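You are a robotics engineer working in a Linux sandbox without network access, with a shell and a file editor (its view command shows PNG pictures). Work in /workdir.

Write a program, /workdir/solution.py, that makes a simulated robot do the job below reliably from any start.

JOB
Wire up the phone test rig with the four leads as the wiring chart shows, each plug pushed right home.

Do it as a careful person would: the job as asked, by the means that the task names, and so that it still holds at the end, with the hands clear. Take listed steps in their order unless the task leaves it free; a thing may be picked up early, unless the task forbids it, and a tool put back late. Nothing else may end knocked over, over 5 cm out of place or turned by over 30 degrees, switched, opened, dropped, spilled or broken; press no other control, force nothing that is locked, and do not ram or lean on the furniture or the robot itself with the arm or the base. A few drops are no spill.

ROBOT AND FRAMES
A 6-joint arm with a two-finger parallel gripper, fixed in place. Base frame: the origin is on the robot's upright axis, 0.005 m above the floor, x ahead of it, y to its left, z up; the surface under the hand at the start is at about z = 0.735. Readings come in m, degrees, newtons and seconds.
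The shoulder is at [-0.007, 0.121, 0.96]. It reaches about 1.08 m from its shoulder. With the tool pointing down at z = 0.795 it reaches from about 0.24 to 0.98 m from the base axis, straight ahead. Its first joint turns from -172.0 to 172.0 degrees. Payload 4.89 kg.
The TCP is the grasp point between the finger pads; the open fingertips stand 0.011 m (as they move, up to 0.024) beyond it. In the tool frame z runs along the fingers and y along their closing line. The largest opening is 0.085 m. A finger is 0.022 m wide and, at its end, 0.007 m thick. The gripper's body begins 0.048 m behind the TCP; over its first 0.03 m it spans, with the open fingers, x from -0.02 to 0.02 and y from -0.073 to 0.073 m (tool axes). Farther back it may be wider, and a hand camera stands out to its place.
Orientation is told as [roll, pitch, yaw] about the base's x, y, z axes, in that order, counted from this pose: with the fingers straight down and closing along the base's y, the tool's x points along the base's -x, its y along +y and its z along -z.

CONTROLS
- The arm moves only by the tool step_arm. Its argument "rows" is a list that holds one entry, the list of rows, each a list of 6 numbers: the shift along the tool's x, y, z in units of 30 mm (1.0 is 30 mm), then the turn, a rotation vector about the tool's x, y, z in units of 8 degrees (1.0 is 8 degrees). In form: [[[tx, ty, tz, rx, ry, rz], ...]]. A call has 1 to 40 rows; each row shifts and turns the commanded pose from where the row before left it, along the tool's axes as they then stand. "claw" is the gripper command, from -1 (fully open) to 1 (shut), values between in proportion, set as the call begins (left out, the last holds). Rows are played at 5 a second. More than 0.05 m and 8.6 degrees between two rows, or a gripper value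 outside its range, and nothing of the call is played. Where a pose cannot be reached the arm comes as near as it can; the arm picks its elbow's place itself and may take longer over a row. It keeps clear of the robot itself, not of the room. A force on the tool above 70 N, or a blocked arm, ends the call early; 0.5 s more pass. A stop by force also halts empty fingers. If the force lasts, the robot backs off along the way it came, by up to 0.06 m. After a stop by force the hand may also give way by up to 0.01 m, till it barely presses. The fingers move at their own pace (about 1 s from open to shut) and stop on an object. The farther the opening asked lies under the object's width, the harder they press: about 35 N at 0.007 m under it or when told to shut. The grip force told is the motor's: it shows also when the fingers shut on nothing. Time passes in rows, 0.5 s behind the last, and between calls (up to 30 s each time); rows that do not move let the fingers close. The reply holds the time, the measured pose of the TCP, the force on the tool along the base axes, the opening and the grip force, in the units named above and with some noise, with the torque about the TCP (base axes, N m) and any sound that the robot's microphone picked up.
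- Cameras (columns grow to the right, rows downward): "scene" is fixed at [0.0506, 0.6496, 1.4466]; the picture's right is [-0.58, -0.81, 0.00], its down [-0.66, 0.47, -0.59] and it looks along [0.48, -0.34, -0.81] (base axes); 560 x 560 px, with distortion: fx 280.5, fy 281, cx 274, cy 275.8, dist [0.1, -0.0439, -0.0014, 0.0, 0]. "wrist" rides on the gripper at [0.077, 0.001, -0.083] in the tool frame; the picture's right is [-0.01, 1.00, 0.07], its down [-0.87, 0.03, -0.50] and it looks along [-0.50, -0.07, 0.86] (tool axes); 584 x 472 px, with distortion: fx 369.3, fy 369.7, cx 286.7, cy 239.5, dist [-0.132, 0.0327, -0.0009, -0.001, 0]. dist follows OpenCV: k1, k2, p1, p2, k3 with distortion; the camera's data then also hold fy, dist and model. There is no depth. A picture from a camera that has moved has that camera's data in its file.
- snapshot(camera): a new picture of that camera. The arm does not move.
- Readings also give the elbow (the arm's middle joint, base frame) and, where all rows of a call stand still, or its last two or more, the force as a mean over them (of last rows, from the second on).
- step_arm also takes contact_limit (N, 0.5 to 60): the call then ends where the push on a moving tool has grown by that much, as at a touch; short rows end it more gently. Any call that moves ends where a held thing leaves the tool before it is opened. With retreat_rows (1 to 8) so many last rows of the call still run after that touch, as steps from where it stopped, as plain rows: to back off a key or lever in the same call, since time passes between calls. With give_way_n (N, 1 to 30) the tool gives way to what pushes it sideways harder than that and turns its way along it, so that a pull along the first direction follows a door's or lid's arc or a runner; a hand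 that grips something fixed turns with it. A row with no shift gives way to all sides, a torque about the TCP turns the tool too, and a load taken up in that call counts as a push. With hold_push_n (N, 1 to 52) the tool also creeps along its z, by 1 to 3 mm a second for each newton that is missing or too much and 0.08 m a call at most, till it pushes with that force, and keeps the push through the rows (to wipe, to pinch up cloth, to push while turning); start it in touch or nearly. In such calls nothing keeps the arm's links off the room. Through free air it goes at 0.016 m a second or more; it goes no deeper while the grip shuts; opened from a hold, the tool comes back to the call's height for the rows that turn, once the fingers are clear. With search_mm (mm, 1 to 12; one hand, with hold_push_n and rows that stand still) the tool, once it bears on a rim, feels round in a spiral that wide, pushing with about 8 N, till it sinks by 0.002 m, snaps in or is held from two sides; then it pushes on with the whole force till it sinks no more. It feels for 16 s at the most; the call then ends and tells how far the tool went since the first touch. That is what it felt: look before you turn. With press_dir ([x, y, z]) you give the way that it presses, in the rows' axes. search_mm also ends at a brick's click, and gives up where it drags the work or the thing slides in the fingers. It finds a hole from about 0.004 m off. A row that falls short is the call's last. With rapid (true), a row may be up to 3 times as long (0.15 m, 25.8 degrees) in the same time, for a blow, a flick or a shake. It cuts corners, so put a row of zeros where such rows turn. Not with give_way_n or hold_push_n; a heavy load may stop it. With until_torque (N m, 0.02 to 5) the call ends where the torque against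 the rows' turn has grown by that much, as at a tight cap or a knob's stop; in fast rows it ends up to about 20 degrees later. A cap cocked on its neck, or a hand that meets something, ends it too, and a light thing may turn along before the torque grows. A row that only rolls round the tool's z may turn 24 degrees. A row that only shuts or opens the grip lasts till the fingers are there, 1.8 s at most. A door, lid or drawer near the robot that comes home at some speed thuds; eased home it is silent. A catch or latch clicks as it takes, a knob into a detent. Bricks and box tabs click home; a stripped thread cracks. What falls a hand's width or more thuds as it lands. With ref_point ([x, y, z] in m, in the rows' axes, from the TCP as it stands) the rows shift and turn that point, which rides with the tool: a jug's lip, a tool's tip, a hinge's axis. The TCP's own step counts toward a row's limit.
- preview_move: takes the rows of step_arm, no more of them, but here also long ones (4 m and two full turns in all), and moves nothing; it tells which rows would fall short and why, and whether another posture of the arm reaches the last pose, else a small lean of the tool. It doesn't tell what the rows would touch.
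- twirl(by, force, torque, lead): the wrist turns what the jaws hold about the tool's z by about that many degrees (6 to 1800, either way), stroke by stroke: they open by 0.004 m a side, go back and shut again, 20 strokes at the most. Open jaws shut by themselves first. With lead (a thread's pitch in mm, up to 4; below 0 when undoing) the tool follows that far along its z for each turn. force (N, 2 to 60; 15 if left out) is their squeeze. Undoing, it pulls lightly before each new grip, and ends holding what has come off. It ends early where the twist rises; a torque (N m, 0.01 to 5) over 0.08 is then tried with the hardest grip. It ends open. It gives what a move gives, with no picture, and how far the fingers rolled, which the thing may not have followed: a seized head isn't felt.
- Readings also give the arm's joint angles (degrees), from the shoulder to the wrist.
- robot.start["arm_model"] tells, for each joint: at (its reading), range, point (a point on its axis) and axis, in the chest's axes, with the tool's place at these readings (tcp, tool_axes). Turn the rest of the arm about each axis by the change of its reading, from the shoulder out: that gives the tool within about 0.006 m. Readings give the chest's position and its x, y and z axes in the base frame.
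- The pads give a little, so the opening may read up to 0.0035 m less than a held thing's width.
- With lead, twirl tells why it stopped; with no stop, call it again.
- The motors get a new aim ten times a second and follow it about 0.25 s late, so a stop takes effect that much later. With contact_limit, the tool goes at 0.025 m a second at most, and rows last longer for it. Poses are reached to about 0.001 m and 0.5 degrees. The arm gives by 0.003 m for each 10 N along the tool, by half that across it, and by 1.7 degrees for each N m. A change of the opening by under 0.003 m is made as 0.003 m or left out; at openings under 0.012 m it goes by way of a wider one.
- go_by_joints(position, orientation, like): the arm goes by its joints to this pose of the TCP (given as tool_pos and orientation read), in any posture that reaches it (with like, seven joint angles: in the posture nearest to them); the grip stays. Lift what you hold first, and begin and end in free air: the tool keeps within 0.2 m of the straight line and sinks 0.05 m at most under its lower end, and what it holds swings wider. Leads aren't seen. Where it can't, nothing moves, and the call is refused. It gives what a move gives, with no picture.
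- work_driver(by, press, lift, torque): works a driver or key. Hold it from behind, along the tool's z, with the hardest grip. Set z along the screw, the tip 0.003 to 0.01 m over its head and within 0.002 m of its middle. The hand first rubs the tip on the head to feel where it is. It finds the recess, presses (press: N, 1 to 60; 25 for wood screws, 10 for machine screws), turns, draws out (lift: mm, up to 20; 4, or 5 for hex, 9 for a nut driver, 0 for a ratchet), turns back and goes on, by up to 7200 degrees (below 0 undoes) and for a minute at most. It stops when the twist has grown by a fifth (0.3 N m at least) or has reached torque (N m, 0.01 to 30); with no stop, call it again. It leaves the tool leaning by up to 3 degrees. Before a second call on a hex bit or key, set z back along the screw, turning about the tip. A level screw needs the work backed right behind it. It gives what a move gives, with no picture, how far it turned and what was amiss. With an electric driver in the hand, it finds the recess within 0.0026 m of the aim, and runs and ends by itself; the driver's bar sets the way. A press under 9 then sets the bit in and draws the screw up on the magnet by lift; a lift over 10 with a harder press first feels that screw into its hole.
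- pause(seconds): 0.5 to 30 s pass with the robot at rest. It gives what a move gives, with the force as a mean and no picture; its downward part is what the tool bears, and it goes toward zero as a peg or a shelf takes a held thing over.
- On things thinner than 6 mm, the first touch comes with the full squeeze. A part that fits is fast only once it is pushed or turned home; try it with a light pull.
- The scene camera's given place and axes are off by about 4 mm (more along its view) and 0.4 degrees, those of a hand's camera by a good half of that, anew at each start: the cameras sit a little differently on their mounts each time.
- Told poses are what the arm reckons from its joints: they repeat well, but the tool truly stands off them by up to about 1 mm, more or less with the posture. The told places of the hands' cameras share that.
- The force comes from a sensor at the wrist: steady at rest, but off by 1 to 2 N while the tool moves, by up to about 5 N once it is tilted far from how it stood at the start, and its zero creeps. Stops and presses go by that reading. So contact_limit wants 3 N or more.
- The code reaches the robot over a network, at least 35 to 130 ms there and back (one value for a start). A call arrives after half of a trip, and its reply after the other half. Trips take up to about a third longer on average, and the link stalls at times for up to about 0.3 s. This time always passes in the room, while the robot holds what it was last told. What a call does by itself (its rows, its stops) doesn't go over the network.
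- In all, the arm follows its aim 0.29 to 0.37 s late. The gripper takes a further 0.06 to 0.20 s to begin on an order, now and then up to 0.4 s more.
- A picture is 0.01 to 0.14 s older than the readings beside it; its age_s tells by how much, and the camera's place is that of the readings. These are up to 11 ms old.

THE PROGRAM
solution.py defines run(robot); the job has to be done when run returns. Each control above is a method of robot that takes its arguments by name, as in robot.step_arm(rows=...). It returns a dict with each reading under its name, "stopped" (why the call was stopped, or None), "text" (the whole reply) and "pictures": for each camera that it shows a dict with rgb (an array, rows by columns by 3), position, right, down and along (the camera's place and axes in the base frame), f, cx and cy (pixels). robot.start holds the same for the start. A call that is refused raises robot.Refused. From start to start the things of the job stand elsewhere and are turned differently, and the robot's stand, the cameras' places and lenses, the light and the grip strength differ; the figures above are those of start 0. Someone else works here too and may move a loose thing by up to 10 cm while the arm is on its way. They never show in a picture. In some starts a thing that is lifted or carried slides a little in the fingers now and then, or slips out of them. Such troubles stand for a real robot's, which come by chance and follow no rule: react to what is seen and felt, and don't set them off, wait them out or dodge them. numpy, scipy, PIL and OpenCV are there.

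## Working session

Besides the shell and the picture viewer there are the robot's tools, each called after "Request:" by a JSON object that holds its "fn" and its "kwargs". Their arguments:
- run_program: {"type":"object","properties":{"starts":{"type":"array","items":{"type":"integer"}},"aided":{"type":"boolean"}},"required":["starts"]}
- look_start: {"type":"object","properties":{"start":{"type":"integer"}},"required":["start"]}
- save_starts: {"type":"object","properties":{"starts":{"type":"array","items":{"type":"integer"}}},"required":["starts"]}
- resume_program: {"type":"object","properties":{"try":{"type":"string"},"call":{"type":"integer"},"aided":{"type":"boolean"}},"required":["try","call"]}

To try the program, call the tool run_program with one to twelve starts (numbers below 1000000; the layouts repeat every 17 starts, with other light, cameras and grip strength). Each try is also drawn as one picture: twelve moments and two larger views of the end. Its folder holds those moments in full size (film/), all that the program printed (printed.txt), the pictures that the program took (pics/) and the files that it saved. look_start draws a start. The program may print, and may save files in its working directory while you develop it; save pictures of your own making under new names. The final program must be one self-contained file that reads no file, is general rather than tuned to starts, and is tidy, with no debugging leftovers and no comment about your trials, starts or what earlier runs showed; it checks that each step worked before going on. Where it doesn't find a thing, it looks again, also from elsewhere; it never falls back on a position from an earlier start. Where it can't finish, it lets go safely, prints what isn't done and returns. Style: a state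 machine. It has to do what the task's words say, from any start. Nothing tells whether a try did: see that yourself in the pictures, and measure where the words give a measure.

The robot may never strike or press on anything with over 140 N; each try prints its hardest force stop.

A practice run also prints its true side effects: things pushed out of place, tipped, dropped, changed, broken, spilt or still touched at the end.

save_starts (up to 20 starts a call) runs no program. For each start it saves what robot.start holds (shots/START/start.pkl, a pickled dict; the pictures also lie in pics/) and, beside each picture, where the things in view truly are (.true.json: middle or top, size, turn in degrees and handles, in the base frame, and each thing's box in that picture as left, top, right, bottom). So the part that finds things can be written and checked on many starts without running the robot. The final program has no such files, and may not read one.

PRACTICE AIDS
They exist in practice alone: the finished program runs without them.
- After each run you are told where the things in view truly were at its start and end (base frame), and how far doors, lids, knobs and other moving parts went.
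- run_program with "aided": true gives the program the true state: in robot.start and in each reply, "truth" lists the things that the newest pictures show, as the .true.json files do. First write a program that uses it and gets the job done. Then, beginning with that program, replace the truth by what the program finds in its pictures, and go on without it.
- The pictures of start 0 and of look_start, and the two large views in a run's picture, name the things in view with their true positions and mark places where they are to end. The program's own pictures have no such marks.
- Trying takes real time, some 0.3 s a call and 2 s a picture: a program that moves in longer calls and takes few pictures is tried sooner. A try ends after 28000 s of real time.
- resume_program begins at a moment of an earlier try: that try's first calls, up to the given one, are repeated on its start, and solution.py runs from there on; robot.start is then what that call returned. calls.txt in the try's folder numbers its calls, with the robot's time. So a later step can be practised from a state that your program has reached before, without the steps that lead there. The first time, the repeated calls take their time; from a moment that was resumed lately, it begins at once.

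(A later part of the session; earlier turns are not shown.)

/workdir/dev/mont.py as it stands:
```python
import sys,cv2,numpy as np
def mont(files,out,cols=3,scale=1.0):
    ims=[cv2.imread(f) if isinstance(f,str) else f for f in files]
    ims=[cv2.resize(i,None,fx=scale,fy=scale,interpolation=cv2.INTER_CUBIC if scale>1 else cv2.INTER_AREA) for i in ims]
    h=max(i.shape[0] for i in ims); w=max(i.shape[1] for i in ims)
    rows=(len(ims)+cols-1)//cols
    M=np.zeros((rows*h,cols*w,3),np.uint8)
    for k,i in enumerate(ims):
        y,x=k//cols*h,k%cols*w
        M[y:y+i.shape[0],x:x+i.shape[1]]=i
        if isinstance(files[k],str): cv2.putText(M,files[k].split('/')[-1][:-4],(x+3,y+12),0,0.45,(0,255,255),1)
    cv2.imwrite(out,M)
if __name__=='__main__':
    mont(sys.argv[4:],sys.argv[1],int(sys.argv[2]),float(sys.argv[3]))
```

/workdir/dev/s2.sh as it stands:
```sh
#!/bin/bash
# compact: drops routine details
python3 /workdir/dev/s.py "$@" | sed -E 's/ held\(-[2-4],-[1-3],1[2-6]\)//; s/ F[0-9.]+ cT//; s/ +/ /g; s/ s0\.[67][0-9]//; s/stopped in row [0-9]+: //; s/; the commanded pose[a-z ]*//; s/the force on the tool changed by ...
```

```bash
cd /workdir && cat src/a_core.py
```

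```text
"""Wires up the phone test rig: four leads, eight plugs, each pushed home.

Lengths are in metres and angles in degrees. The rig frame has its origin on the
table under the supply's socket, u along the row of boxes, v into them and w up.
"""
import functools
from collections import Counter, namedtuple

import cv2
import numpy as np
from scipy import ndimage, optimize
from scipy.spatial import ConvexHull
from scipy.spatial.transform import Rotation

UP = np.array([0.0, 0.0, 1.0])
FINGERS_DOWN = np.diag([-1.0, 1.0, -1.0])
ROUGH_TABLE_Z = 0.735
FULL_OPENING = 0.085
FINGER_REACH = 0.0243      # nearly shut fingertips beyond the TCP
FINGER_HALF_WIDTH = 0.011
ELBOW_LIMIT = ((20, 40), (-33, -13))      # first joint, and the least second joint that clears the robot's mast
FELL_SHORT = "out of reach, approached as far as the arm can"


# ---------------------------------------------------------------- geometry

def unit(heading):
    return np.array([np.cos(np.radians(heading)), np.sin(np.radians(heading)), 0.0])


def heading_of(vector):
    return float(np.degrees(np.arctan2(vector[1], vector[0])))


def wrap(angle):
    return (angle + 180.0) % 360.0 - 180.0


def turn(heading, pitch=0.0, roll=0.0):
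    """Axes whose x points along the heading, raised by the pitch, and rolled about it."""
    ch, cp, cr = np.cos(np.radians([heading, pitch, roll]))
    sh, sp, sr = np.sin(np.radians([heading, pitch, roll]))
    return np.array([[ch * cp, -sh * cr - ch * sp * sr, sh * sr - ch * sp * cr],
                     [sh * cp, ch * cr - sh * sp * sr, -ch * sr - sh * sp * cr],
                     [sp, cp * sr, cp * cr]])


def box_corners(low, high):
    return np.array([[x, y, z] for x in (low[0], high[0])
                     for y in (low[1], high[1]) for z in (low[2], high[2])], float)


def nearest_to_rays(origins, directions):
    """The point nearest to all the rays, and its distance from each."""
    directions = directions / np.linalg.norm(directions, axis=1, keepdims=True)
    across = np.eye(3) - directions[:, :, None] * directions[:, None, :]
    point = np.linalg.lstsq(across.sum(0), np.einsum("nij,nj->i", across, origins), rcond=None)[0]
    return point, np.linalg.norm(np.einsum("nij,nj->ni", across, point - origins), axis=1)


class Frame:
    """A place with three axes (the columns of `axes`), given in some outer frame."""

    def __init__(self, origin, axes):
        self.origin = np.array(origin, float)
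        self.axes = np.array(axes, float)

    def out(self, points):
        return np.asarray(points, float) @ self.axes.T + self.origin

    def into(self, points):
        return (np.asarray(points, float) - self.origin) @ self.axes

    def inverse(self):
        return Frame(-self.origin @ self.axes, self.axes.T)

    def __matmul__(self, inner):
        return Frame(self.out(inner.origin), self.axes @ inner.axes)

    @property
    def heading(self):
        return heading_of(self.axes[:, 0])

    @property
    def pitch(self):
        return float(np.degrees(np.arcsin(np.clip(self.axes[2, 0], -1, 1))))

    @property
    def roll(self):
        return float(np.degrees(np.arctan2(self.axes[2, 1], self.axes[2, 2])))


class Pose(namedtuple("Pose", "tip heading lean roll", defaults=(0.0, 0.0))):
    """A pose of the hand: the point between the fingertips, the way its camera faces,
    and how far the fingers lean that way from straight down."""

    def tool(self):
        axes = turn(self.heading, self.lean, self.roll) @ FINGERS_DOWN
        return Frame(np.asarray(self.tip) - FINGER_REACH * axes[:, 2], axes)

    @staticmethod
    def of(tool):
        upright = Frame(tool.origin, tool.axes @ FINGERS_DOWN)
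        return Pose(tool.out([0, 0, FINGER_REACH]), upright.heading, upright.pitch, upright.roll)

    def shifted(self, by):
        return self._replace(tip=np.asarray(self.tip) + by)

    def at_height(self, height):
        return self._replace(tip=np.array([self.tip[0], self.tip[1], height]))


# ---------------------------------------------------------------- pictures

class View:
    """A picture with its lens and its camera's frame (x right, y down, z along)."""

    def __init__(self, picture):
        self.rgb = np.asarray(picture["rgb"])
        left, _, right = np.linalg.svd(np.array([picture[k] for k in ("right", "down", "along")], float).T)
        self.told = self.frame = Frame(picture["position"], left @ right)
        self.lens = np.array([[picture["f"], 0, picture["cx"]],
                              [0, picture.get("fy", picture["f"]), picture["cy"]], [0, 0, 1.0]])
        self.distortion = np.array(picture.get("dist", np.zeros(5)), float)
        self.clear = np.ones(self.rgb.shape[:2], np.uint8)      # 0 where the gripper is in the way
        self.tool = self.opening = None

    def project(self, points):
        local = self.frame.into(points)
        depth = np.maximum(local[..., 2], 1e-3)
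        x, y = local[..., 0] / depth, local[..., 1] / depth
        k1, k2, p1, p2, k3 = self.distortion
        r2 = np.minimum(x * x + y * y, 2.0)
        gain = 1 + r2 * (k1 + r2 * (k2 + r2 * k3))
        a, b = np.clip(x, -2, 2), np.clip(y, -2, 2)
        bent = np.stack([x * gain + 2 * p1 * a * b + p2 * (r2 + 2 * a * a),
                         y * gain + 2 * p2 * a * b + p1 * (r2 + 2 * b * b)], -1)
        return np.clip(bent * self.lens[[0, 1], [0, 1]] + self.lens[:2, 2], -9000, 9000)

    def rays(self, pixels):
        pixels = np.asarray(pixels, float)
        flat = cv2.undistortPointsIter(pixels.reshape(-1, 1, 2), self.lens, self.distortion,
                                       None, None, (3, 20, 1e-8)).reshape(-1, 2)
        return (np.c_[flat, np.ones(len(flat))] @ self.frame.axes.T).reshape(pixels.shape[:-1] + (3,))

    def at_height(self, pixels, height):
        rays = self.rays(pixels)
        return self.frame.origin + rays * ((height - self.frame.origin[2]) / rays[..., 2:])

    def silhouette(self, solids, margin=0):
        """A mask of the picture where the convex solids (sets of points) show."""
        mask = np.zeros(self.rgb.shape[:2], np.uint8)
        for solid in solids:
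            if self.frame.into(solid)[:, 2].max() > 0.01:
                cv2.fillConvexPoly(mask, cv2.convexHull(np.rint(self.project(solid)).astype(np.int32)), 1)
        return grow(mask, margin)


def disc(radius):
    return cv2.getStructuringElement(cv2.MORPH_ELLIPSE, (2 * radius + 1, 2 * radius + 1))


def grow(mask, radius):
    return cv2.dilate(mask.astype(np.uint8), disc(radius)) > 0


def blur(image, sigma):
    return cv2.GaussianBlur(image.astype(np.float32), (0, 0), sigma)


def sample(image, pixels, outside=0.0):
    """The image's values at pixels (any shape, then column and row), interpolated."""
    pixels = np.asarray(pixels, np.float32)
    count = pixels.size // 2
    padded = np.zeros(((count // 1024 + 1) * 1024, 2), np.float32)
    padded[:count] = pixels.reshape(-1, 2)
    values = cv2.remap(np.asarray(image, np.float32), padded.reshape(-1, 1024, 2), None,
                       cv2.INTER_LINEAR, borderValue=(outside,) * 3)
    return values.reshape((-1,) + image.shape[2:])[:count].reshape(pixels.shape[:-1] + image.shape[2:])


def tones(rgb):
    """Log brightness, red against green and yellow against blue: light only shifts them."""
    mix = np.array([[1 / 3, 1.0, 0.5], [1 / 3, -1.0, 0.5], [1 / 3, 0.0, -1.0]], np.float32)
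    return np.log(np.asarray(rgb, np.float32) + 12.0) @ mix


# ---------------------------------------------------------------- the robot

def gripper_solids(opening):
    """Convex pieces of the fingers, their links and the palm, in the tool frame."""
    def link(half_width, *corners):
        return np.array([[x, y, z] for x in (-half_width, half_width) for y, z in corners])

    pad = opening / 2
    swing = np.arcsin((pad - 0.0057) / 0.0575)
    knuckle = -0.0775 + 0.0575 * np.cos(swing)
    end = knuckle + 0.0445
    crank_y = 0.0306 + 0.0318 * np.cos(0.57 - swing)
    crank_z = -0.0835 + 0.0318 * np.sin(0.57 - swing)
    side = [link(0.011, (pad, end), (pad + 0.0075, end), (pad, end - 0.038), (pad + 0.0075, end - 0.038)),
            link(0.008, (pad, end - 0.004), (pad + 0.012, end - 0.004), (pad, knuckle), (pad + 0.017, knuckle)),
            link(0.0135, (pad + 0.001, knuckle + 0.008), (pad + 0.016, knuckle + 0.008),
                 (pad + 0.032, knuckle - 0.002), (pad + 0.03, knuckle - 0.013), (pad + 0.001, knuckle - 0.006)),
            link(0.0135, (pad + 0.018, knuckle - 0.009), (pad + 0.032, knuckle - 0.002),
                 (crank_y + 0.008, crank_z + 0.003), (crank_y + 0.004, crank_z - 0.008), (crank_y - 0.009, crank_z)),
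            link(0.0195, (pad + 0.001, knuckle + 0.005), (pad + 0.014, knuckle + 0.005),
                 (0.006, -0.078), (0.021, -0.082)),
            link(0.011, (crank_y, crank_z + 0.007), (crank_y, crank_z - 0.008), (0.025, -0.072), (0.03, -0.093))]
    palm = np.vstack([link(0.02, (-0.02, -0.062), (0.02, -0.062)), link(0.031, (-0.04, -0.075), (0.04, -0.075)),
                      link(0.038, (-0.043, -0.12), (0.043, -0.12))])
    return side + [piece * [1, -1, 1] for piece in side] + [palm]


class Stopped(Exception):
    """A move through free air ended early."""


class Arm:
    """Moves the hand and takes its pictures. Poses are given in the frame `world`."""

    def __init__(self, robot):
        self.robot = robot
        self.reply = robot.start
        self.sounds = ""
        self.world = Frame(np.zeros(3), np.eye(3))
        self.aim = self.measured()
        self.mount_error = Frame(np.zeros(3), np.eye(3))
        self.mount = self.aim.inverse() @ View(robot.start["pictures"]["wrist"]).frame
        model = robot.start["arm_model"]
        joints = np.array(model["point"]) + robot.start["chest position"]
        across, outward = np.array(model["axis"][1]), -np.array(model["axis"][5])
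        in_plane = joints - np.outer((joints - joints[0]) @ across, across)
        wrist = joints[5] + outward * ((joints[6] - joints[5]) @ outward)
        self.shoulder = in_plane[1]
        self.side_offset = (wrist - joints[0]) @ across
        self.upper_arm = np.linalg.norm(in_plane[3] - in_plane[1])
        self.forearm = np.linalg.norm(in_plane[4] - in_plane[3])
        self.wrist_link = np.linalg.norm(wrist - joints[5])
        self.hand_length = np.linalg.norm(np.array(model["tcp"]) + robot.start["chest position"] - wrist)

    def measured(self):
        axes = Rotation.from_euler("xyz", self.reply["orientation"], degrees=True).as_matrix()
        return Frame(self.reply["tool_pos"], axes @ FINGERS_DOWN)

    @property
    def tool(self):
        return self.world.inverse() @ self.measured()

    @property
    def pose(self):
        return Pose.of(self.world.inverse() @ self.aim)

    @property
    def force(self):
        return np.array(self.reply.get("mean force", self.reply["force"])) @ self.world.axes

    @property
    def torque(self):
        return np.array(self.reply["wrist_torque"]) @ self.world.axes

    @property
    def gap(self):
        return self.reply["gripper_width"]

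    def heard(self, sound):
        """Whether this sound was made since it was last asked for."""
        made, self.sounds = sound in self.sounds, self.sounds.replace(sound, "")
        return made

    def outward(self, point):
        """The heading from the shoulder to a point."""
        return heading_of(np.asarray(point) - self.world.into(self.shoulder))

    def posture(self, pose):
        """The arm's spare reach at a pose, the last joint's angle and points on the wrist's links."""
        tool = pose.tool()
        along = tool.axes[:, 2]
        shoulder = self.world.into(self.shoulder)
        wrist = tool.origin - self.hand_length * along
        radius = max(np.linalg.norm((wrist - shoulder)[:2]), self.side_offset)
        across = unit(heading_of(wrist - shoulder) - np.degrees(np.arcsin(self.side_offset / radius)) + 90)
        outward = np.cross(along, across)
        outward /= np.linalg.norm(outward)
        bend = wrist - self.wrist_link * outward
        forearm_end = bend - self.side_offset * across
        span = np.linalg.norm(forearm_end - shoulder)
        twist = np.degrees(np.arctan2(tool.axes[:, 1] @ outward, -tool.axes[:, 0] @ outward))
        fold = np.clip((self.upper_arm ** 2 + span ** 2 - self.forearm ** 2) / (2 * self.upper_arm * span), -1, 1)
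        shoulder_angle = np.degrees(np.arccos((forearm_end - shoulder)[2] / span) - np.arccos(fold))
        elbow_room = shoulder_angle - np.interp(wrap(heading_of(across) - 90 + self.world.heading), *ELBOW_LIMIT)
        spare = min(self.upper_arm + self.forearm - 0.006 - span, span - 0.17, radius - 0.25, 0.007 * elbow_room)
        links = np.array([wrist + 0.11 * along, wrist + 0.055 * along, wrist, (wrist + bend) / 2, bend,
                          (bend + forearm_end) / 2, forearm_end])
        return spare, twist, links

    def reaches(self, pose):
        spare, twist, _ = self.posture(pose)
        return spare > 0 and abs(twist) < 168

    def within_reach(self, pose):
        """The pose, drawn level towards the middle of the arm's range as far as it needs."""
        for _ in range(60):
            if self.posture(pose)[0] > 0:
                break
            step = 0.005 * unit(self.outward(pose.tip))
            pose = max(pose.shifted(step), pose.shifted(-step), key=lambda nearby: self.posture(nearby)[0])
        return pose

    def between(self, start, goal, step, swing=7.5):
        """Poses from one pose to the next, turning the way round that the last joint allows."""
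        first = self.outward(start.tip) - 11
        last = first + wrap(self.outward(goal.tip) - 11 - first)
        begin = np.array([*start.tip, first + wrap(start.heading - first), start.lean, start.roll])
        change = np.array([*goal.tip, last + wrap(goal.heading - last), goal.lean, goal.roll]) - begin
        count = int(np.ceil(max(np.linalg.norm(change[:3]) / step - 1e-6,
                                np.hypot(abs(change[3]) + abs(change[5]), change[4]) / swing, 1)))
        states = begin + change * np.arange(1, count + 1)[:, None] / count
        return [Pose(state[:3], *state[3:]) for state in states]

    def way(self, *goals, step=0.035):
        """Poses along a way through the goals, bent where it would leave the arm's range."""
        poses = [self.pose]
        for goal in goals:
            poses += self.between(poses[-1], self.within_reach(goal), step)
        return [self.within_reach(pose) for pose in poses[1:]]

    def travel(self, *goals, step=0.035, **options):
        """Goes through free air; if something ends the move early, goes back and raises Stopped."""
        start, way = self.pose, self.way(*goals, step=step)
        if not self.move(*way, **options):
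            reason, here = self.reply["stopped"] or FELL_SHORT, self.pose
            reached = np.argmin([np.linalg.norm(pose.tip - here.tip) for pose in way])
            self.move(*way[:reached][::-1], start)
            raise Stopped(reason)
        self.trim_aim()

    def move(self, *goals, step=0.04, rest=0, opening=None, **options):
        """Goes straight through the poses; returns False if the move was stopped on the way."""
        if opening is not None:
            options["claw"] = float(1 - 2 * opening / FULL_OPENING)
        poses = [self.pose]
        for goal in goals:
            poses += self.between(poses[-1], goal, step)
        aims = [self.world @ pose.tool() for pose in poses + poses[-1:] * rest]
        for first in range(0, len(aims) - 1, 40):
            batch = aims[first:first + 41]
            steps = [before.inverse() @ after for before, after in zip(batch, batch[1:])]
            rows = [(np.r_[s.origin / 0.03, Rotation.from_matrix(s.axes).as_rotvec(degrees=True) / 8]).tolist()
                    for s in steps]
            self.reply = self.robot.step_arm(rows=[rows], **options)
            self.sounds += str(self.reply.get("heard") or "")
            self.aim = batch[-1]
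            if self.reply["stopped"] or FELL_SHORT in self.reply:
                self.aim = self.measured()
                return False
        return True

    def trim_aim(self):
        """The reckoned aim drifts from the robot's: in free air, this draws it back to the readings."""
        error = self.aim.inverse() @ self.measured()
        part_turn = Rotation.from_rotvec(0.3 * Rotation.from_matrix(error.axes).as_rotvec())
        self.aim = self.aim @ Frame(0.4 * error.origin, part_turn.as_matrix())

    def grip(self, opening):
        self.move(rest=1, opening=opening)

    def lowest_point(self):
        return self.tool.out(np.vstack(gripper_solids(self.gap)))[:, 2].min()

    def feel_down(self, depth):
        """Lowers the fingers till they touch; returns the height of what they touch, or None."""
        if self.move(self.pose.shifted(-depth * UP), step=0.0012, contact_limit=4):
            return None
        self.move(self.pose.shifted(-0.001 * UP), rest=1)
        return self.lowest_point()

    def look(self):
        return self.wrist_view(self.robot.snapshot(camera="wrist")["pictures"]["wrist"])

    def wrist_view(self, picture):
        view = self.place(View(picture))
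        view.opening = self.gap
        view.clear = ~view.silhouette([view.tool.out(solid) for solid in gripper_solids(self.gap)], 9)
        return view

    def place(self, view):
        """Sets a view of the hand's camera into the frame `world`."""
        told = self.world.inverse() @ view.told
        view.tool, view.frame = told @ self.mount.inverse(), told @ self.mount_error
        return view

    def scene_view(self, picture=None):
        view = View(picture or self.robot.snapshot(camera="scene")["pictures"]["scene"])
        view.frame = self.world.inverse() @ view.told
        return view
```

```bash
cd /workdir && diff -rq src src_v6; ls runs | tail -5; dev/s2.sh 27
```

```text
027_start348
027_start351
027_start353
027_start355
027_start356

27:Traceback (most recent call last):
  File "/workdir/dev/s.py", line 5, in <module>
    for l in open('/workdir/runs/%s/out.txt'%run):
             ~~~~^^^^^^^^^^^^^^^^^^^^^^^^^^^^^^^^
FileNotFoundError: [Errno 2] No such file or directory: '/workdir/runs/27/out.txt'
```

```bash
cd /workdir && cat src/e_leads.py
```

```text
# ---------------------------------------------------------------- leads in the pictures

WORK_AREA = ((-0.36, -0.26), (0.72, 0.40))
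CABLE_RADIUS = 0.002
LEAD_LENGTH = 0.37         # from the middle of one plug to that of the other
TRACE_STEP = 0.005
MAP_CELL = 0.0015
EDGE_CHANNELS = {"black": (-1 / 3, -1 / 3, -1 / 3), "white": (1 / 3, 1 / 3, 1 / 3),
                 "orange": (0.5, 0.0, -0.5), "green": (-1.0, 1.0, 0.0)}


def ramp(values, low, high):
    return np.clip((values - low) / (high - low), 0, 1)


class Sight:
    """A view of the table, with how much each pixel looks like each of the leads."""

    def __init__(self, view, solids):
        self.view = view
        self.open = view.clear & ~view.silhouette(solids, 3)
        scale = view.lens[0, 0] / view.frame.origin[2]
        colours = tones(blur(view.rgb, max(0.6, 0.0004 * scale)))
        table = tones(self.background(0.07 * scale))
        light, red, yellow = np.moveaxis(colours - table, -1, 0)
        side = int(0.032 * scale) | 1
        square = np.ones((side, side), np.uint8)
        lighter = np.minimum(light, cv2.morphologyEx(colours[..., 0], cv2.MORPH_TOPHAT, square))
        darker = np.minimum(-light, cv2.morphologyEx(colours[..., 0], cv2.MORPH_BLACKHAT, square))
        floor = grow(table[..., 0] < np.percentile(table[..., 0][self.open], 70) - 0.65, int(0.008 * scale))
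        grey = ramp(np.hypot(red, yellow), 0.32, 0.2) * ~floor
        self.likeness = {"black": ramp(darker, 0.28, 0.55) * grey,
                         "deep black": ramp(darker, 0.5, 0.8) * grey,      # darker than most shadows
                         "white": ramp(lighter, 0.08, 0.22) * grey,
                         "orange": ramp(yellow + red, 0.25, 0.65),
                         "green": ramp(-red, 0.12, 0.36)}
        self.likeness["beside black"] = grow(self.likeness["deep black"] > 0.1, int(0.003 * scale) + 1)

    def background(self, window):
        """The table's colour without the leads: a wide median over the open pixels."""
        rgb, weight = self.view.rgb[2::4, 2::4].astype(np.float32), self.open[2::4, 2::4].astype(np.float32)
        nearby = blur(rgb * weight[..., None], window / 16) / (blur(weight, window / 16)[..., None] + 1e-6)
        filled = np.where(weight[..., None] > 0, rgb, nearby).astype(np.uint8)
        return cv2.resize(cv2.medianBlur(filled, int(window / 4) | 1), self.open.shape[::-1])

    def weigh(self, points):
        """The points' pixels, and how well this view shows each: near and from above is best."""
        pixels = self.view.project(points)
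        offsets = self.view.frame.origin - points
        density = offsets[..., 2] / np.linalg.norm(offsets, axis=-1) ** 3
        return pixels, (sample(self.open, pixels) > 0.99) * (density > 1.5) * density ** 2


def likeness_at(sights, colour, points):
    """How much the points look like the lead in the sights that show them, and whether any does."""
    total, weights = 0.0, 0.0
    for sight in sights:
        pixels, weight = sight.weigh(points)
        total = total + weight * sample(sight.likeness[colour], pixels)
        weights = weights + weight
    return total / (weights + 1e-9), weights > 0


def table_map(sights, colour):
    """A grid of places at a lying plug's height, and how much each looks like the lead."""
    (u0, v0), (u1, v1) = WORK_AREA
    grid = np.stack(np.meshgrid(np.arange(u0, u1, MAP_CELL), np.arange(v0, v1, MAP_CELL), [0.006]), -1)[:, :, 0]
    return grid, likeness_at(sights, colour, grid)[0]


def plug_pattern(kind):
    """Points around a plug that lies flat, and weights: above zero where the lead's colour belongs."""
    def strip(weight, xs, ys, height):
        points = np.array([[x, side * y, height] for x in xs for y in ys for side in (-1, 1)])
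        return np.c_[points, np.full(len(points), weight / len(points))]

    half, level = kind.width / 2, kind.thickness * (0.5 if kind.round else 0.8)
    along = np.linspace(-0.0115, 0.0115, 7)
    pattern = np.vstack([
        strip(0.45, along, [0.001, half - 0.0025], level), strip(0.25, along, [half - 0.0012], level),
        strip(0.3, [-0.016, -0.019, -0.022, -0.026, -0.03], [0.0006], kind.thickness / 2),
        strip(-0.4, along, [half + 0.0018], level),
        strip(-0.2, [-0.018, -0.021], [0.0055], level),
        strip(-0.15, [0.0165], [kind.pin_width / 2 + 0.0015], level),
        strip(-0.25, BODY_HALF + kind.pin_length + np.array([0.002, 0.005]), [0.0008], kind.thickness / 2)])
    return pattern[:, :3] - kind.thickness / 2 * UP, pattern[:, 3]


def plug_guesses(grid, likeness, kind, count):
    """Rough frames of the places on a table map that look most like such a plug."""
    thick = blur(likeness, 2.2) > 0.55
    spots, cells = grid[thick], np.argwhere(thick)[:, None, ::-1]
    places, weights = plug_pattern(kind)
    headings = np.arange(0, 360, 7.5)
    scores = np.array([sample(likeness, cells + (places @ turn(heading).T)[:, :2] / MAP_CELL) @ weights
                       for heading in headings]).T
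    guesses = []
    while len(guesses) < count and scores.max(initial=0) > 0.4:
        spot, way = np.unravel_index(scores.argmax(), scores.shape)
        guesses.append(Frame(spots[spot], turn(headings[way])))
        near = np.abs(guesses[-1].into(spots)[:, :2]) < (0.014, 0.008)
        scores[np.ix_(near.all(1), np.abs(wrap(headings - headings[way])) < 50)] = 0
    return guesses


def ring(x, radius, count=24):
    angles = np.linspace(0, 2 * np.pi, count, endpoint=False)
    return np.c_[np.full(count, x), radius * np.cos(angles), radius * np.sin(angles)]


@functools.lru_cache(None)
def plug_shapes(kind):
    """The body, with its rounded edges, the sleeve and the pin up to its chamfer, as convex sets of points."""
    rounding = 0.0004 if kind.round else 0.0012
    sweep = np.radians([0, 22.5, 45, 67.5, 90])
    ends = [(side * (BODY_HALF - rounding * (1 - np.sin(a))), rounding * np.cos(a)) for a in sweep for side in (-1, 1)]
    if kind.round:
        body = np.vstack([ring(x, kind.width / 2 - rounding + radius) for x, radius in ends])
    else:
        core = np.array([0, kind.width / 2 - rounding, kind.thickness / 2 - rounding])
        body = np.vstack([ring(x, radius + 1e-6) for x, radius in ends])
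        body = body + np.sign(body) * core
    sleeve = np.vstack([ring(-BODY_HALF, 0.0034), ring(-BODY_HALF - SLEEVE_LENGTH, 0.0024)])
    pin = box_corners((0, -0.5, -0.5), (0.89, 0.5, 0.5)) * [kind.pin_length, kind.pin_width, kind.pin_thickness]
    return body, sleeve, pin + [BODY_HALF, 0, 0]


def outline(view, frame, shape, count):
    """Evenly spaced points of a convex shape's outline in a view, their normals, and the outline itself."""
    pixels = view.project(frame.out(shape)).astype(np.float32)
    order = cv2.convexHull(pixels, returnPoints=False).ravel()
    loop = np.r_[order, order[0]]
    sides = np.diff(pixels[loop], axis=0)
    lengths = np.linalg.norm(sides, axis=1) + 1e-9
    marks = (np.arange(count) + 0.5) / count * lengths.sum()
    index = np.searchsorted(np.cumsum(lengths), marks)
    share = (1 - (np.cumsum(lengths)[index] - marks) / lengths[index])[:, None]
    normals = sides[index, ::-1] * [1, -1] / lengths[index, None]
    return shape[loop[index]] * (1 - share) + shape[loop[index + 1]] * share, normals, pixels[order]


def plug_outline(view, frame, kind, with_pin):
    """Points of the plug's outline against the background (in the plug's frame), and their normals."""
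    cable = np.vstack([ring(-BODY_HALF - 0.005, CABLE_RADIUS), ring(-0.04, CABLE_RADIUS + 0.0005)])
    counts = (0, 56, 14, 16) if with_pin else (0, 56, 14)
    parts = [outline(view, frame, shape, count) for shape, count in zip((cable, *plug_shapes(kind)), counts)]
    kept = []
    for points, normals, own in parts:
        for point, normal, pixel in zip(points, normals, view.project(frame.out(points)).tolist()):
            if all(cv2.pointPolygonTest(hull, pixel, True) < -1.0 for _, _, hull in parts if hull is not own):
                kept.append([*point, *normal])
    return np.hsplit(np.reshape(kept, (-1, 5)), [3])


def find_edges(view, colour, pixels, normals, reach):
    """How far along each normal the lead's colour ends (in pixels), and how clear that edge is."""
    steps = np.arange(-np.ceil(reach) - 1.5, np.ceil(reach) + 1.6, 0.5)
    beside = np.array([-1.0, 0.0, 1.0])[:, None, None, None] * (normals[:, ::-1] * [1, -1])[:, None]
    profiles = sample(view.rgb, pixels[:, None] + steps[:, None] * normals[:, None] + beside).mean(0)
    falls = -ndimage.gaussian_filter1d(profiles @ EDGE_CHANNELS[colour], 1.4, order=1, mode="nearest")
    best = 1 + np.argmax((falls * np.exp(-0.5 * (steps / reach) ** 2))[:, 1:-1], axis=1)
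    before, peak, after = (falls[np.arange(len(best)), best + k] for k in (-1, 0, 1))
    between = np.clip((before - after) / np.minimum(2 * (before - 2 * peak + after), -1e-6), -1, 1)
    return steps[best] + 0.5 * between, ramp(peak, 0.8, max(2.5, 0.5 * np.percentile(peak, 75)))


def fit_plug(views, masks, colour, kind, guess, spread, start=np.zeros(6), with_pin=False):
    """Fits the plug's outline to the edges in the views (where their masks allow).

    The spread tells how far the guess may be off: along, then about, the plug's axes.
    The search begins `start` such spreads from the guess.
    Returns the frame and the share of the outline that lies on an edge.
    """
    x, agreement = np.r_[start, np.zeros(2 * len(views))], 0.0
    view_error = 0.0005 * (len(views) > 1)
    for reach in (0.003, 0.002, 0.0012, 0.0008, 0.0008):
        frame = guess @ small_move(x[:6] * spread)
        nudged = [guess @ small_move((x[:6] + 0.05 * e) * spread) for e in np.eye(6)]
        rows, misses, weights = [], [], []
        for index, (view, mask) in enumerate(zip(views, masks)):
            depth = view.frame.into(frame.origin)[2]
            if depth < 0.05 or not sample(np.ones(mask.shape), view.project(frame.origin)):
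                continue
            scale, shift = view.lens[0, 0] / depth, slice(6 + 2 * index, 8 + 2 * index)
            points, normals = plug_outline(view, frame, kind, with_pin)
            pixels = view.project(frame.out(points))
            shown = sample(mask, pixels) > 0.99
            if shown.sum() < 8:
                continue
            points, normals, pixels = points[shown], normals[shown], pixels[shown]
            offsets, clarity = find_edges(view, colour, pixels + x[shift] * view_error * scale, normals,
                                          max(reach * scale, 1.5))
            slopes = np.zeros((len(points), len(x)))
            shifts = np.array([view.project(other.out(points)) for other in nudged]) - pixels
            slopes[:, :6] = (shifts * normals).sum(-1).T / 0.05
            slopes[:, shift] = normals * view_error * scale
            noise = 0.4 + 0.0001 * scale
            rows.append(slopes / noise)
            misses.append(offsets / noise)
            weights.append(clarity)
        if not rows:
            return guess, 0.0
        rows, misses, clarity = np.vstack(rows), np.concatenate(misses), np.concatenate(weights)
        step = np.zeros(len(x))
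        for softness in (reach / 0.0006, reach / 0.0008, 1.0):
            weight = 0.3 * clarity / (1 + ((misses - rows @ step) / softness) ** 2)
            step = np.linalg.solve(rows.T @ (weight[:, None] * rows) + np.eye(len(x)), rows.T @ (weight * misses) - x)
        x = x + step
        agreement = float(np.mean(clarity * np.exp(-0.5 * (misses - rows @ step) ** 2)))
    return guess @ small_move(x[:6] * spread), agreement


LYING_SPREAD = np.array([0.004, 0.004, 0.001, 4.0, 2.5, 12.0])
TILTED_SPREAD = np.array([0.004, 0.004, 0.004, 20.0, 12.0, 12.0])


class Plug(namedtuple("Plug", "colour kind frame score")):
    """A plug as it was seen; the score tells how clearly."""

    @property
    def is_rolled(self):
        return not self.kind.round and abs(self.frame.axes[2, 1]) > 0.36

    @property
    def lies_flat(self):
        low = self.frame.origin[2] < self.kind.thickness / 2 + 0.004
        return low and not self.is_rolled and abs(self.frame.pitch) < 10


def fit_in_sights(sights, plug, spread, start=np.zeros(6)):
    return fit_plug([sight.view for sight in sights], [sight.open for sight in sights], plug.colour, plug.kind,
                    plug.frame, spread * [1, 1, 1, 0.01 if plug.kind.round else 1, 1, 1], start)


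def refit(sights, plug):
    """The plug as it fits these sights; one that lay nearly flat is taken to lie so still."""
    colour, kind, guess, _ = plug
    if plug.lies_flat:
        plug = plug._replace(frame=Frame([*guess.origin[:2], kind.thickness / 2], turn(guess.heading)))
    frame, agreement = fit_in_sights(sights, plug, LYING_SPREAD if plug.lies_flat else TILTED_SPREAD)
    if plug.lies_flat:
        places, weights = plug_pattern(kind)
        score = (agreement + likeness_at(sights, colour, frame.out(places))[0] @ weights) / 2
    else:
        axis = frame.out(np.linspace([-0.026, 0, 0], [0.01, 0, 0], 13))
        score = 0.9 * agreement * np.sqrt(likeness_at(sights, colour, axis)[0].mean())
    return Plug(colour, kind, frame, score)


def with_tilt(sights, plug):
    """The plug with a pitch or roll, where sights from several sides fit that clearly better than lying flat."""
    if len(sights) < 2 or not plug.lies_flat:
        return plug
    frame, agreement = max((fit_in_sights(sights, plug, TILTED_SPREAD, np.array([0, 0, 1, roll, pitch, 0]))
                            for roll, pitch in ((0, 0), (0, 1.5), (0, -1.5), (2, 0), (-2, 0))), key=lambda fit: fit[1])
    tilted = plug._replace(frame=frame, score=max(plug.score, 0.9 * agreement))
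    return plug if tilted.lies_flat or agreement < fit_in_sights(sights, plug, LYING_SPREAD)[1] + 0.06 else tilted


def tilted_plugs(sights, colour, kinds):
    """Fits of plugs that stand on their narrow side or are propped up by their cable."""
    fits = []
    for sight in sights:
        for guess in plug_guesses(*table_map([sight], colour), BARREL, 2):
            others = sorted(sights, key=lambda other: other.weigh(guess.origin)[1])[-3:]
            ray = sight.view.frame.origin - guess.origin
            starts = [Plug(colour, kind, Frame(guess.origin + rise * ray / ray[2], turn(guess.heading, pitch, roll)), 0)
                      for rise, pitch in ((0.003, 0), (0.006, -15), (0.011, -32), (0.016, -50), (0.014, 0))
                      for kind in kinds for roll in ((0,) if kind.round else (0, 60, 120))]
            best = max((refit(others, start) for start in starts), key=lambda fit: fit.score)
            fits.append(refit(others, best))
    return fits


def clearest(plugs, kinds):
    """Of overlapping fits the best, and no more of each kind than wanted."""
    wanted, chosen = list(kinds), []
    for plug in sorted(plugs, key=lambda plug: -plug.score):
        apart = all((np.abs(other.frame.into(plug.frame.origin)) > (0.02, 0.008, 0.008)).any() for other in chosen)
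        if plug.score > 0.45 and apart and plug.kind in wanted:
            wanted.remove(plug.kind)
            chosen.append(plug)
    return chosen


def find_plugs(sights, colour, kinds, thorough=False, false_places=()):
    """The lead's plugs of the given kinds in these sights, but for unclear ones at places known to be bare."""
    def believed(fits):
        return [fit for fit in fits if fit.score > 0.7
                or all(np.linalg.norm(fit.frame.origin - place) > 0.03 for place in false_places)]

    grid, likeness = table_map(sights, colour)
    plugs = clearest(believed(refit(sights, Plug(colour, kind, guess, 0.0)) for kind in set(kinds)
                              for guess in plug_guesses(grid, likeness, kind, 5)), kinds)
    if thorough and sum(plug.score > 0.62 for plug in plugs) < len(kinds):
        plugs = clearest(plugs + believed(tilted_plugs(sights[-5:], colour, set(kinds))), kinds)
    return plugs


def look_again(sights, plug):
    """The plug as closer sights show it, or None if it isn't there."""
    fits = [refit(sights, plug._replace(frame=plug.frame @ Frame([x, 0, 0], np.eye(3)))) for x in (0, -0.006, 0.006)]
    fits = [with_tilt(sights, refit(sights, max(fits, key=lambda fit: fit.score)))]
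    if fits[0].score < 0.62:
        fits += [fit for fit in find_plugs(sights, plug.colour, [plug.kind], thorough=len(sights) > 1)
                 if np.linalg.norm(fit.frame.origin - plug.frame.origin) < 0.02]
    best = max(fits, key=lambda fit: fit.score)
    return best if best.score > 0.5 else None


def trace_cable(sights, plug, length):
    """Frames along the cable, from the plug's sleeve on, as far as it shows; x points to the plug."""
    place, heading = plug.frame.out([-BODY_HALF - SLEEVE_LENGTH, 0, 0]), plug.frame.heading
    place[2] = 1.5 * CABLE_RADIUS
    bends = np.arange(-36, 37, 3)
    ahead = np.arange(1, 9)[:, None, None] * 0.002
    frames, unseen = [], 0
    while len(frames) * TRACE_STEP < length and unseen < 4:
        points = place - ahead * np.array([unit(heading + bend) for bend in bends])
        likeness = likeness_at(sights, plug.colour, points)[0]
        best = np.argmax(ndimage.gaussian_filter1d(likeness.mean(0), 1.5) - 0.003 * np.abs(bends))
        heading += bends[best]
        place = place - TRACE_STEP * unit(heading)
        frames.append(Frame(place, turn(heading)))
        unseen = unseen + 1 if likeness[1:4, best].mean() < 0.25 else 0
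    return frames[:len(frames) - unseen]


def clutter_at(sights, points, colours=EDGE_CHANNELS):
    """How much the points look like any of these leads; what is black in only some of the sights is a shadow."""
    clutter = [likeness_at(sights, colour, points)[0] for colour in colours if colour != "black"]
    black = likeness_at(sights, "deep black", points)[0] * ("black" in colours)
    for sight in sights:
        beside, shown = likeness_at([sight], "beside black", points)
        black = np.where(shown, black * beside, black)
    return np.max([black, *clutter], axis=0)
```

```bash
cd /workdir && dev/s2.sh $(ls runs | grep ^027)
```

```text
027_start340: 43 or-w(-117,61,5)h68 H T8.1 | 96 or-s(275,-111,5)h25 T5.9 | 146 wh-s(624,126,5)h98 l22 H held(-3,1,22) T6.5 | 197 wh-w(332,-64,6)h4 P0.038 0 UNPLUG held(-3,-3,18 a0.67) T5.7 | 256 wh-w(127,-95,5)h121 T8.6 | 316 gr-j(562,143,5)h63 H T12.8 | 374 gr-j(352,-71,5)h78 T13.1 | 435 bl-b(-184,-4,6)h125 s0.59 g2.2 P0.073 0 | 460 bl-b(-110,21,6)h62 g2.3 P0.078 0 | 479 bl-b(-59,-64,6)h33 T10.1 | 520 bl-b(-38,-108,6)h-177 T9.8 CHECK_SEAT CHECK_SEAT F5.1 CHECK_SEAT CHECK_SEAT CHECK_SEAT CHECK_SEAT F14.0 CHECK_SEAT | seats 1.1 -0.0 -0.4 0.5 0.7 0.6 1.1 1.0 -0.1 -0.3 0.8 0.8 0.5 1.2 1.5 1.1 0.1 -0.2 0.8 0.7 0.5 1.2 1.3 0.8 -0.0 -0.1 1.0 1.0 -0.3 -0.1 0.6 0.8 0.3 0.8 0.8 1.4 1.3 0.0 0.1 -0.2 0.7 0.8 0.4 0.8 0.6 -0.0

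027_start341: 43 or-s(7,-56,4)h76 T7.1 | 92 or-w(26,-133,5)h161 T9.3 | 151 wh-w(536,75,5)h127 T9.0 | 204 wh-s(522,-85,5)h28 g3.1 P0.103 0 | 221 wh-s(387,-91,4)h40 T6.2 | 276 bl-b(-136,172,6)h88 T10.2 | 327 bl-b(-98,-125,6)h158 T9.3 | 380 gr-j(541,-8,5)h69 P0.038 0 | 399 gr-j(595,-44,5)h45 H held(-3,-1,11) T13.4 | 457 gr-j(342,-54,5)h103 T14.3 | seats 0.1 0.1 0.9 -0.0 0.4 0.9 0.1 0.8

027_start342: 43 or-w(24,176,5)h114 l-10 P0.000 0 | 68 or-w(-30,214,5)h160 H T8.8 [117:CHOOSE>SURVEY] UNPLUG held(-3,-2,17) T9.0 | 171 or-s(320,-149,4)h63 T6.8 | 218 bl-b(-135,142,6)h86 held(-3,-2,10) T10.3 | 259 bl-b(-85,-127,6)h151 T10.4 | 302 wh-w(568,48,6)h128 P0.033 0 | 321 wh-w(506,-23,5)h161 T8.4 | 361 wh-s(500,-30,5)h41 g2.3 P0.078 0 | 378 wh-s(386,-94,4)h37 T6.1 | 419 gr-j(536,81,5)h66 H held(-2,-0,12) T14.9 | 468 gr-j(295,-92,5)h161 g3.7 T13.3 | seats 0.2 -0.4 -0.2 -0.1 -0.1 0.2 0.4 0.1 -0.3

027_start343: 43 or-w(-166,84,5)h94 H T8.3 | 99 or-s(286,-132,5)h29 T6.1 | 156 bl-b(-195,10,6)h108 T8.8 | 207 bl-b(-101,-143,6)h152 T9.6 | 263 wh-s(620,85,4)h110 H T6.2 | 307 wh-w(281,-20,5)h44 l10 P0.038 0 | 324 wh-w(231,-80,5)h107 T8.7 | 375 gr-j(473,-46,5)h155 g1.6 P0.038 0 | 392 gr-j(464,-53,5)h159 T14.1 | 450 gr-j(483,-116,5)h42 T13.3 | seats -0.6 0.7 0.6 0.3 0.5 1.0 0.1 -0.1

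027_start344: 43 or-s(68,232,4)h103 H T7.0 | 100 or-w(101,-185,5)h90 T9.9 | 167 wh-s(611,159,4)h71 P0.033 0 | 193 wh-w(603,184,5)h38 T9.0 [254:INSPECT>SURVEY] | 268 wh-s(202,-48,10)h134 p-20 r-17 g4.0 P0.133 0 UNPLUG held(-3,-4,17) T8.8 | 349 wh-s(461,-110,4)h31 T6.9 | 405 gr-j(501,-114,5)h161 T14.6 | 464 gr-j(492,-106,5)h54 T15.0 | 525 bl-b(-161,-17,6)h118 g2.3 P0.038 0 | 544 bl-b(31,-72,6)h41 T10.1 | 599 bl-b(-80,-112,6)h146 T10.2 | seats 0.6 -0.4 0.4 0.4 0.1 0.5 0.1 -0.6 -0.2

027_start345: 43 wh-w(526,-63,5)h101 T8.9 | 83 wh-s(430,-97,4)h28 T6.9 | 129 gr-j(473,152,5)h25 P0.000 0 | 154 or-s(1,202,4)h128 l11 H T7.0 | 208 or-w(60,-32,5)h175 g1.9 P0.063 0 | 225 or-w(32,-129,6)h-143 T9.8 | 284 gr-j(506,181,6)h19 H held(-6,-3,7) F9.2[-0.4 -3. ] cT F9.8[-0.6 -2.9] CHECK_SEAT T14.0 [380:CHOOSE>SURVEY] UNPLUG held(-3,-3,17) T14.3 | 457 gr-j(604,-203,5)h17 P0.043 0 | 474 gr-j(533,-158,5)h22 T13.4 | 531 bl-b(-133,133,6)h103 T10.6 | 584 bl-b(-98,-122,6)h156 T10.3 | seats 6.3 -0.3 -0.2 0.1 -0.0 0.3 0.7 0.4 -1.0 -0.0

027_start346: 41 or-s(-90,11,4)h90 l26 held(-3,0,27) T7.1 | 92 or-w(33,-156,5)h167 T9.8 | 152 bl-b(-167,-41,6)h98 T11.0 | 206 bl-b(-115,-139,6)h163 T11.2 | 264 wh-s(519,58,4)h91 l10 g2.3 P0.063 0 | 283 wh-s(579,58,5)h79 g1.7 P0.058 0 | 302 wh-s(536,164,4)h99 H T6.3 | 355 wh-w(240,-30,5)h98 l26 held(-2,-1,25 a0.51) T8.3 | 411 gr-j(501,137,4)h104 T14.9 | 468 gr-j(501,-123,4)h24 T14.5 | seats -0.4 0.1 0.6 0.7 0.0 0.5 -0.4 -0.3

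027_start348: 41 wh-w(512,104,6)h107 l30 held(-3,1,16 a0.58) F-0.5 cF held(-4,1,28) T7.7 | 112 wh-s(523,-63,5)h20 P0.043 0 | 129 wh-s(387,-90,5)h42 T6.1 | 169 gr-j(426,-49,4)h134 H held(-5,-2,10) T16.3[ 0.2 -1.2] | 229 gr-j(484,-148,5)h-1 T14.1 | 289 or-s(-99,6,4)h98 P0.033 0 | 308 or-s(43,-75,4)h46 T6.5 | 347 or-w(25,-121,5)h156 T9.0 | 404 bl-b(-142,115,6)h83 g3.1 P0.103 0 | 423 bl-b(-89,94,5)h24 T9.9 | 475 bl-b(-33,-119,6)h-177 T10.4 CHECK_SEAT F8.0 CHECK_SEAT | seats -0.3 0.1 0.4 0.6 1.6 1.5 0.5 -0.0 0.0 0.6 0.3 0.4 0.7 0.2 0.1

027_start351: 43 or-s(90,-75,4)h73 T7.0 | 82 or-w(52,-107,5)h149 T10.0 | 140 bl-b(-156,161,6)h111 T10.9 | 193 bl-b(-93,-137,6)h161 T9.4 | 249 wh-w(534,94,6)h91 g2.3 H held(-3,-4,17) T9.1 | 302 wh-s(388,-185,4)h-45 T6.6 | 343 gr-j(549,82,5)h124 H T14.7 | 404 gr-j(257,-143,5)h120 g1.7 P0.058 0 felt2.6 | 419 gr-j(255,-141,5)h146 g1.9 P0.063 0 | 436 gr-j(273,-108,5)h136 T14.6 | seats 0.4 0.3 0.0 0.2 0.5 0.2 -0.1 -0.1

027_start353: 43 or-s(-36,-35,4)h101 T5.8 | 81 or-w(26,-121,5)h159 T8.8 | 142 wh-w(531,86,6)h95 T9.5 | 193 wh-s(471,-87,4)h25 T6.2 | 237 gr-j(418,247,5)h146 H held(-3,-1,11) T14.7 | 296 gr-j(391,-25,5)h69 l22 held(-2,0,21) T14.3 | 356 bl-b(-50,169,6)h115 s0.59 l-10 P0.000 0 | 377 bl-b(62,261,5)h84 H T10.2 | 433 bl-b(-61,-56,6)h137 T10.6 | seats -0.7 0.1 0.3 0.6 -0.5 0.2 -0.8 -0.6

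027_start355: 56 wh-w(564,5,5)h154 T8.0 | 97 wh-s(425,-123,4)h19 T6.5 | 142 or-w(-78,159,6)h132 l-10 P0.000 0 | 165 or-s(-80,223,5)h74 H held(-2,-1,9) T5.8 | 208 or-w(84,-157,6)h139 T8.7 | 254 bl-b(-165,113,6)h95 T9.6 | 295 bl-b(-108,-131,6)h176 T9.2 | 338 gr-j(492,152,5)h59 l10 g2.8 P0.038 180 | 357 gr-j(436,184,5)h118 H T14.6 | 406 gr-j(502,-132,5)h13 T14.4 | seats -0.6 0.3 0.0 -0.2 0.4 -0.2 -1.0 -1.1

027_start356: 41 wh-w(605,-9,6)h48 felt2.8 held(-3,0,14) T9.2 | 83 wh-s(415,-146,4)h-5 T6.1 | 128 or-s(-100,141,4)h134 l-10 P0.000 0 | 151 or-s(-10,214,5)h56 H T6.7 | 195 or-w(66,-84,5)h136 T9.2 | 241 bl-b(-180,113,6)h122 T9.9 | 282 bl-b(-106,-133,6)h166 T10.2 | 325 gr-j(532,164,4)h50 g1.7 P0.058 0 | 344 gr-j(590,158,4)h36 H T15.6 | 394 gr-j(321,-166,5)h127 P0.038 0 | 413 gr-j(326,-98,5)h132 P0.038 0 | 430 gr-j(284,-103,5)h130 T14.3 CHECK_SEAT F5.4 CHECK_SEAT | seats -0.8 0.1 0.2 0.5 0.0 1.2 1.3 0.7 -0.6 -0.0 0.0 0.6 0.1 0.8 -0.2 -0.2
```

```bash
cd /workdir && cat dev/lib.py | head -70; cat dev/rec.py; cat dev/t_clear.py; cat dev/t_shift.py
```

```text
import glob,sys,pickle,json,os
sys.path.insert(0,'/workdir/dev')
for f in sorted(glob.glob('/workdir/src/*.py')): exec(compile(open(f).read(),f,'exec'))
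from mont import mont
class Fake:
    def __init__(s,st): s.start=st
def shot(s): return pickle.load(open(f'/workdir/shots/{s}/start.pkl','rb'))
def draw_solids(im,view,solids,col=(0,255,255),k=1):
    for s in solids:
        cv2.polylines(im,[cv2.convexHull(np.rint(((view.project(s)+0.5)*k-0.5)*8).astype(np.int32))],True,col,1,cv2.LINE_AA,3)
    return im
def bgr(v): return v.rgb[...,::-1].copy()
def unpack(r):
    r=dict(r); r['pictures']={k:dict(p,rgb=cv2.imdecode(p['rgb'],1)) for k,p in r.get('pictures',{}).items()}; return r
def replay(fn):
    log=pickle.load(open(fn,'rb')); a=Arm(Fake(unpack(log[0][2]))); V=[]; T={}
    for n,kw,r in log:
        if n=='note' and kw[0]=='rig': a.world=Frame(kw[1],kw[2])
    for n,kw,r in log:
        for t in r.get('truth',[]): T[(t['name'],tuple(t['centre']))]=t
        if 'tool_pos' in r: a.reply=r
        if n=='snapshot' and kw['camera']=='wrist':
            v=a.wrist_view(unpack(r)['pictures']['wrist']); v.gap=a.gap; V.append(v)
    return a,V,list(T.values())
def calibrated(s):
    a,V,T=replay('/workdir/data/survey%d.pkl'%s)
    for _ in range(2):
        rig,me,S=fit_sockets(V[6:14]); a.world=a.world@rig; a.mount_error=a.mount_error@me
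        for v in V: v.frame=rig.inverse()@v.frame@me; v.tool=rig.inverse()@v.tool
    return a,V,T
GOOD=[s for s in range(17) if s not in (4,8,12)]
def replay2(fn):
    """views with the notes applied as they come; each view has .truth, .call, .gap"""
    log=pickle.load(open(fn,'rb')); a=Arm(Fake(unpack(log[0][2]))); V=[]; c=0
    for n,kw,r in log:
        if n=='note' and kw[0]=='rig': a.world=Frame(kw[1],kw[2])
        if n=='note' and kw[0]=='mount': a.mount_error=Frame(kw[1],kw[2])
    tag=None
    for n,kw,r in log:
        if n=='note': tag=kw
        if n not in('note','start'): c+=1
        if 'tool_pos' in r: a.reply=r
        if n=='snapshot' and kw['camera']=='wrist':
            v=a.wrist_view(unpack(r)['pictures']['wrist']); v.gap=a.gap; v.call=c; v.truth=r.get('truth',[]); v.tag=tag; v.t=a.reply['t']; V.append(v)
    return a,V
def crop(v,p,half=80,k=2):
    c=v.project(p); im=cv2.getRectSubPix(bgr(v),(2*half,2*half),tuple(map(float,np.rint(c)+0.5)))
    im=cv2.resize(im,None,fx=k,fy=k,interpolation=cv2.INTER_CUBIC); cv2.putText(im,str(getattr(v,'call','')),(3,14),0,0.5,(0,255,255)); return im
np.set_printoptions(linewidth=200,suppress=True,precision=4)
KINDS={'black':(BARREL,BARREL),'orange':(WIDE,SLIM),'white':(WIDE,SLIM),'green':(JACK,JACK)}
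KN={k.name:k for k in (BARREL,WIDE,SLIM,JACK)}
def perr(a,p,T):
    c=[t for t in T if p.colour in t['name'] and 'plug' in t['name']]
    if not c: return None
    mid=p.frame.out([(p.kind.pin_length-SLEEVE_LENGTH)/2,0,0])
    t=min(c,key=lambda t:np.linalg.norm(a.world.into(t['centre'])-mid))
    e=(mid-a.world.into(t['centre']))@turn(p.frame.heading)*1000
    return np.r_[e,wrap(p.frame.heading-(t['yaw']+90-a.world.heading)),p.frame.pitch-(t['tilt']-90),p.frame.roll], p.kind.name in t['name']
def draw_plug(im,v,p,col=(0,255,255),k=1,off=0):
    for sh in plug_shapes(p.kind):
        cv2.polylines(im,[cv2.convexHull(np.rint(((v.project(p.frame.out(sh))-off+0.5)*k-0.5)*8).astype(np.int32))],True,col,1,cv2.LINE_AA,3)
def pcrop(v,p,half=50,k=3,txt=''):
    c=np.rint(v.project(p.frame.origin)); im=crop(v,p.frame.origin,half,k); draw_plug(im,v,p,k=k,off=c-half+1)
    cv2.putText(im,txt,(3,im.shape[0]-5),0,0.45,(255,0,255)); return im
def load(run):
    """views of a run made with dev/h.py; each has .state and .solids"""
    fn=glob.glob('/workdir/runs/%s/log.pkl'%run)[-1]; a,V=replay2(fn); st=None
    for v in V:
        if v.tag and v.tag[0]=='state': st=v.tag
        v.state=st[1]; v.solids=st[6]


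import pickle as _pickle
class Rec:
    """dev only: records every call"""
    def __init__(s, robot):
        s._r=robot; s.start=robot.start; s.Refused=robot.Refused; s.log=[('start',{},s._slim(robot.start))]
    def _slim(s,r):
        r=dict(r); r['pictures']={k:dict(p,rgb=cv2.imencode('.png',np.asarray(p['rgb']),[cv2.IMWRITE_PNG_COMPRESSION,1])[1]) for k,p in r.get('pictures',{}).items()}
        return r
    def __getattr__(s,name):
        f=getattr(s._r,name)
        def g(**kw):
            r=f(**kw); s.log.append((name,kw,s._slim(r))); return r
        return g
    def note(s,*a): s.log.append(('note',a,{}))
    def save(s): _pickle.dump(s.log,open('log.pkl','wb'))
# least model clearance (boxes + chart) along each call of runs
import sys
exec(open('/workdir/dev/lib.py').read())
from multiprocessing import Pool
def f(run):
    log=pickle.load(open('/workdir/runs/%s/log.pkl'%run,'rb')); a=Arm(Fake(unpack(log[0][2]))); c=0; r0=Room(a); out=[]; st=None
    for n,kw,r in log:
        if n=='note' and kw[0]=='state':
            a.world=Frame(kw[2],kw[3]); st=kw[1]
            if 'chart' in kw[6]: r0.put('chart',kw[6]['chart'])
        if n in('note','start'): continue
        c+=1
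        if n=='step_arm':
            T=a.tool; P=[]
            if not r['stopped']:
                for row in kw['rows'][0]:
                    T=T@Frame(np.array(row[:3])*.03,Rotation.from_rotvec(np.array(row[3:])*8,degrees=True).as_matrix()); P.append(T)
            a.reply=r; P=P[1::2]*(len(P)>3)+[a.tool]
            if st not in('find_rig',):
                m=min(r0.clearance(Pose.of(T),a.gap) for T in P)
                if m<0.001: out.append('%d %s %.0f'%(c,st,m*1000))
    return run+' '+', '.join(out)
for r in Pool(2).map(f,sys.argv[1:]): print(r[:400])
# t_shift.py RUN:CALL ... : planned landing of shifts, drawn on a top view
import sys,io,contextlib
args=sys.argv[1:]; __name__='x'
exec(open('/workdir/dev/t_plan.py').read())
ims=[]; last=None
def top(j,c,half=0.2,px=0.0012):
    g=np.stack(np.meshgrid(c[0]+np.arange(-half,half,px),c[1]-np.arange(-half,half,px),[0.004]),-1)[:,:,0]; T=0;W=1e-9
    for s in j.sights:
        p,w=s.weigh(g); T=T+w[...,None]*sample(bgr(s.view),p); W=W+w
    return (T/W[...,None]).astype(np.uint8),lambda p:(int((p[0]-c[0]+half)/px),int((c[1]+half-p[1])/px))
for x in args:
    run,c=x.split(':'); c=int(c); run='0'+run.replace('/','_start')
    if run!=last: a,V=load(run); last=run
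    W=[v for v in V if v.call<=c]; k=len(W)
    while W[k-1].state in('survey','inspect'): k-=1
    with contextlib.redirect_stdout(io.StringIO()): j=job(a,V,W[k].call,c)
    P=[q for l in j.waiting() for p in l.loose for q in j.plans_for(l,p)]; q=min(P,key=lambda q:q.cost)
    im,px=top(j,q.plug.frame.origin-0.05*unit(q.plug.frame.heading)); g=q.grasp or q.pinch.grasp
    cv2.circle(im,px(g.pose.tip),5,(255,0,255),1); txt='%s %.1f'%(x,q.cost)
    if q.pinch:
        j.plan=q; j.socket=q.lead.socket_for(q.plug); a.aim=a.world@g.pose.tool(); q.lead.shifts=1; t=time.time()
        places=j.swung_places()+j.front_places()
        e=j.landing([Pose(np.array([-q.pinch.behind,0,0]),q.pinch.turned,g.pose.lean/2)],places); d=unit(e.heading-q.pinch.turned)
        cv2.arrowedLine(im,px(e.tip),px(e.tip+(q.pinch.behind+.02)*d),(255,0,0),2); cv2.line(im,px(g.pose.tip),px(e.tip),(255,0,255)); txt+=' %.1fs'%(time.time()-t)
    cv2.putText(im,txt,(3,14),0,0.5,(0,255,255)); ims.append(im)
mont(ims,'/workdir/v/a.png',5,0.9)
```

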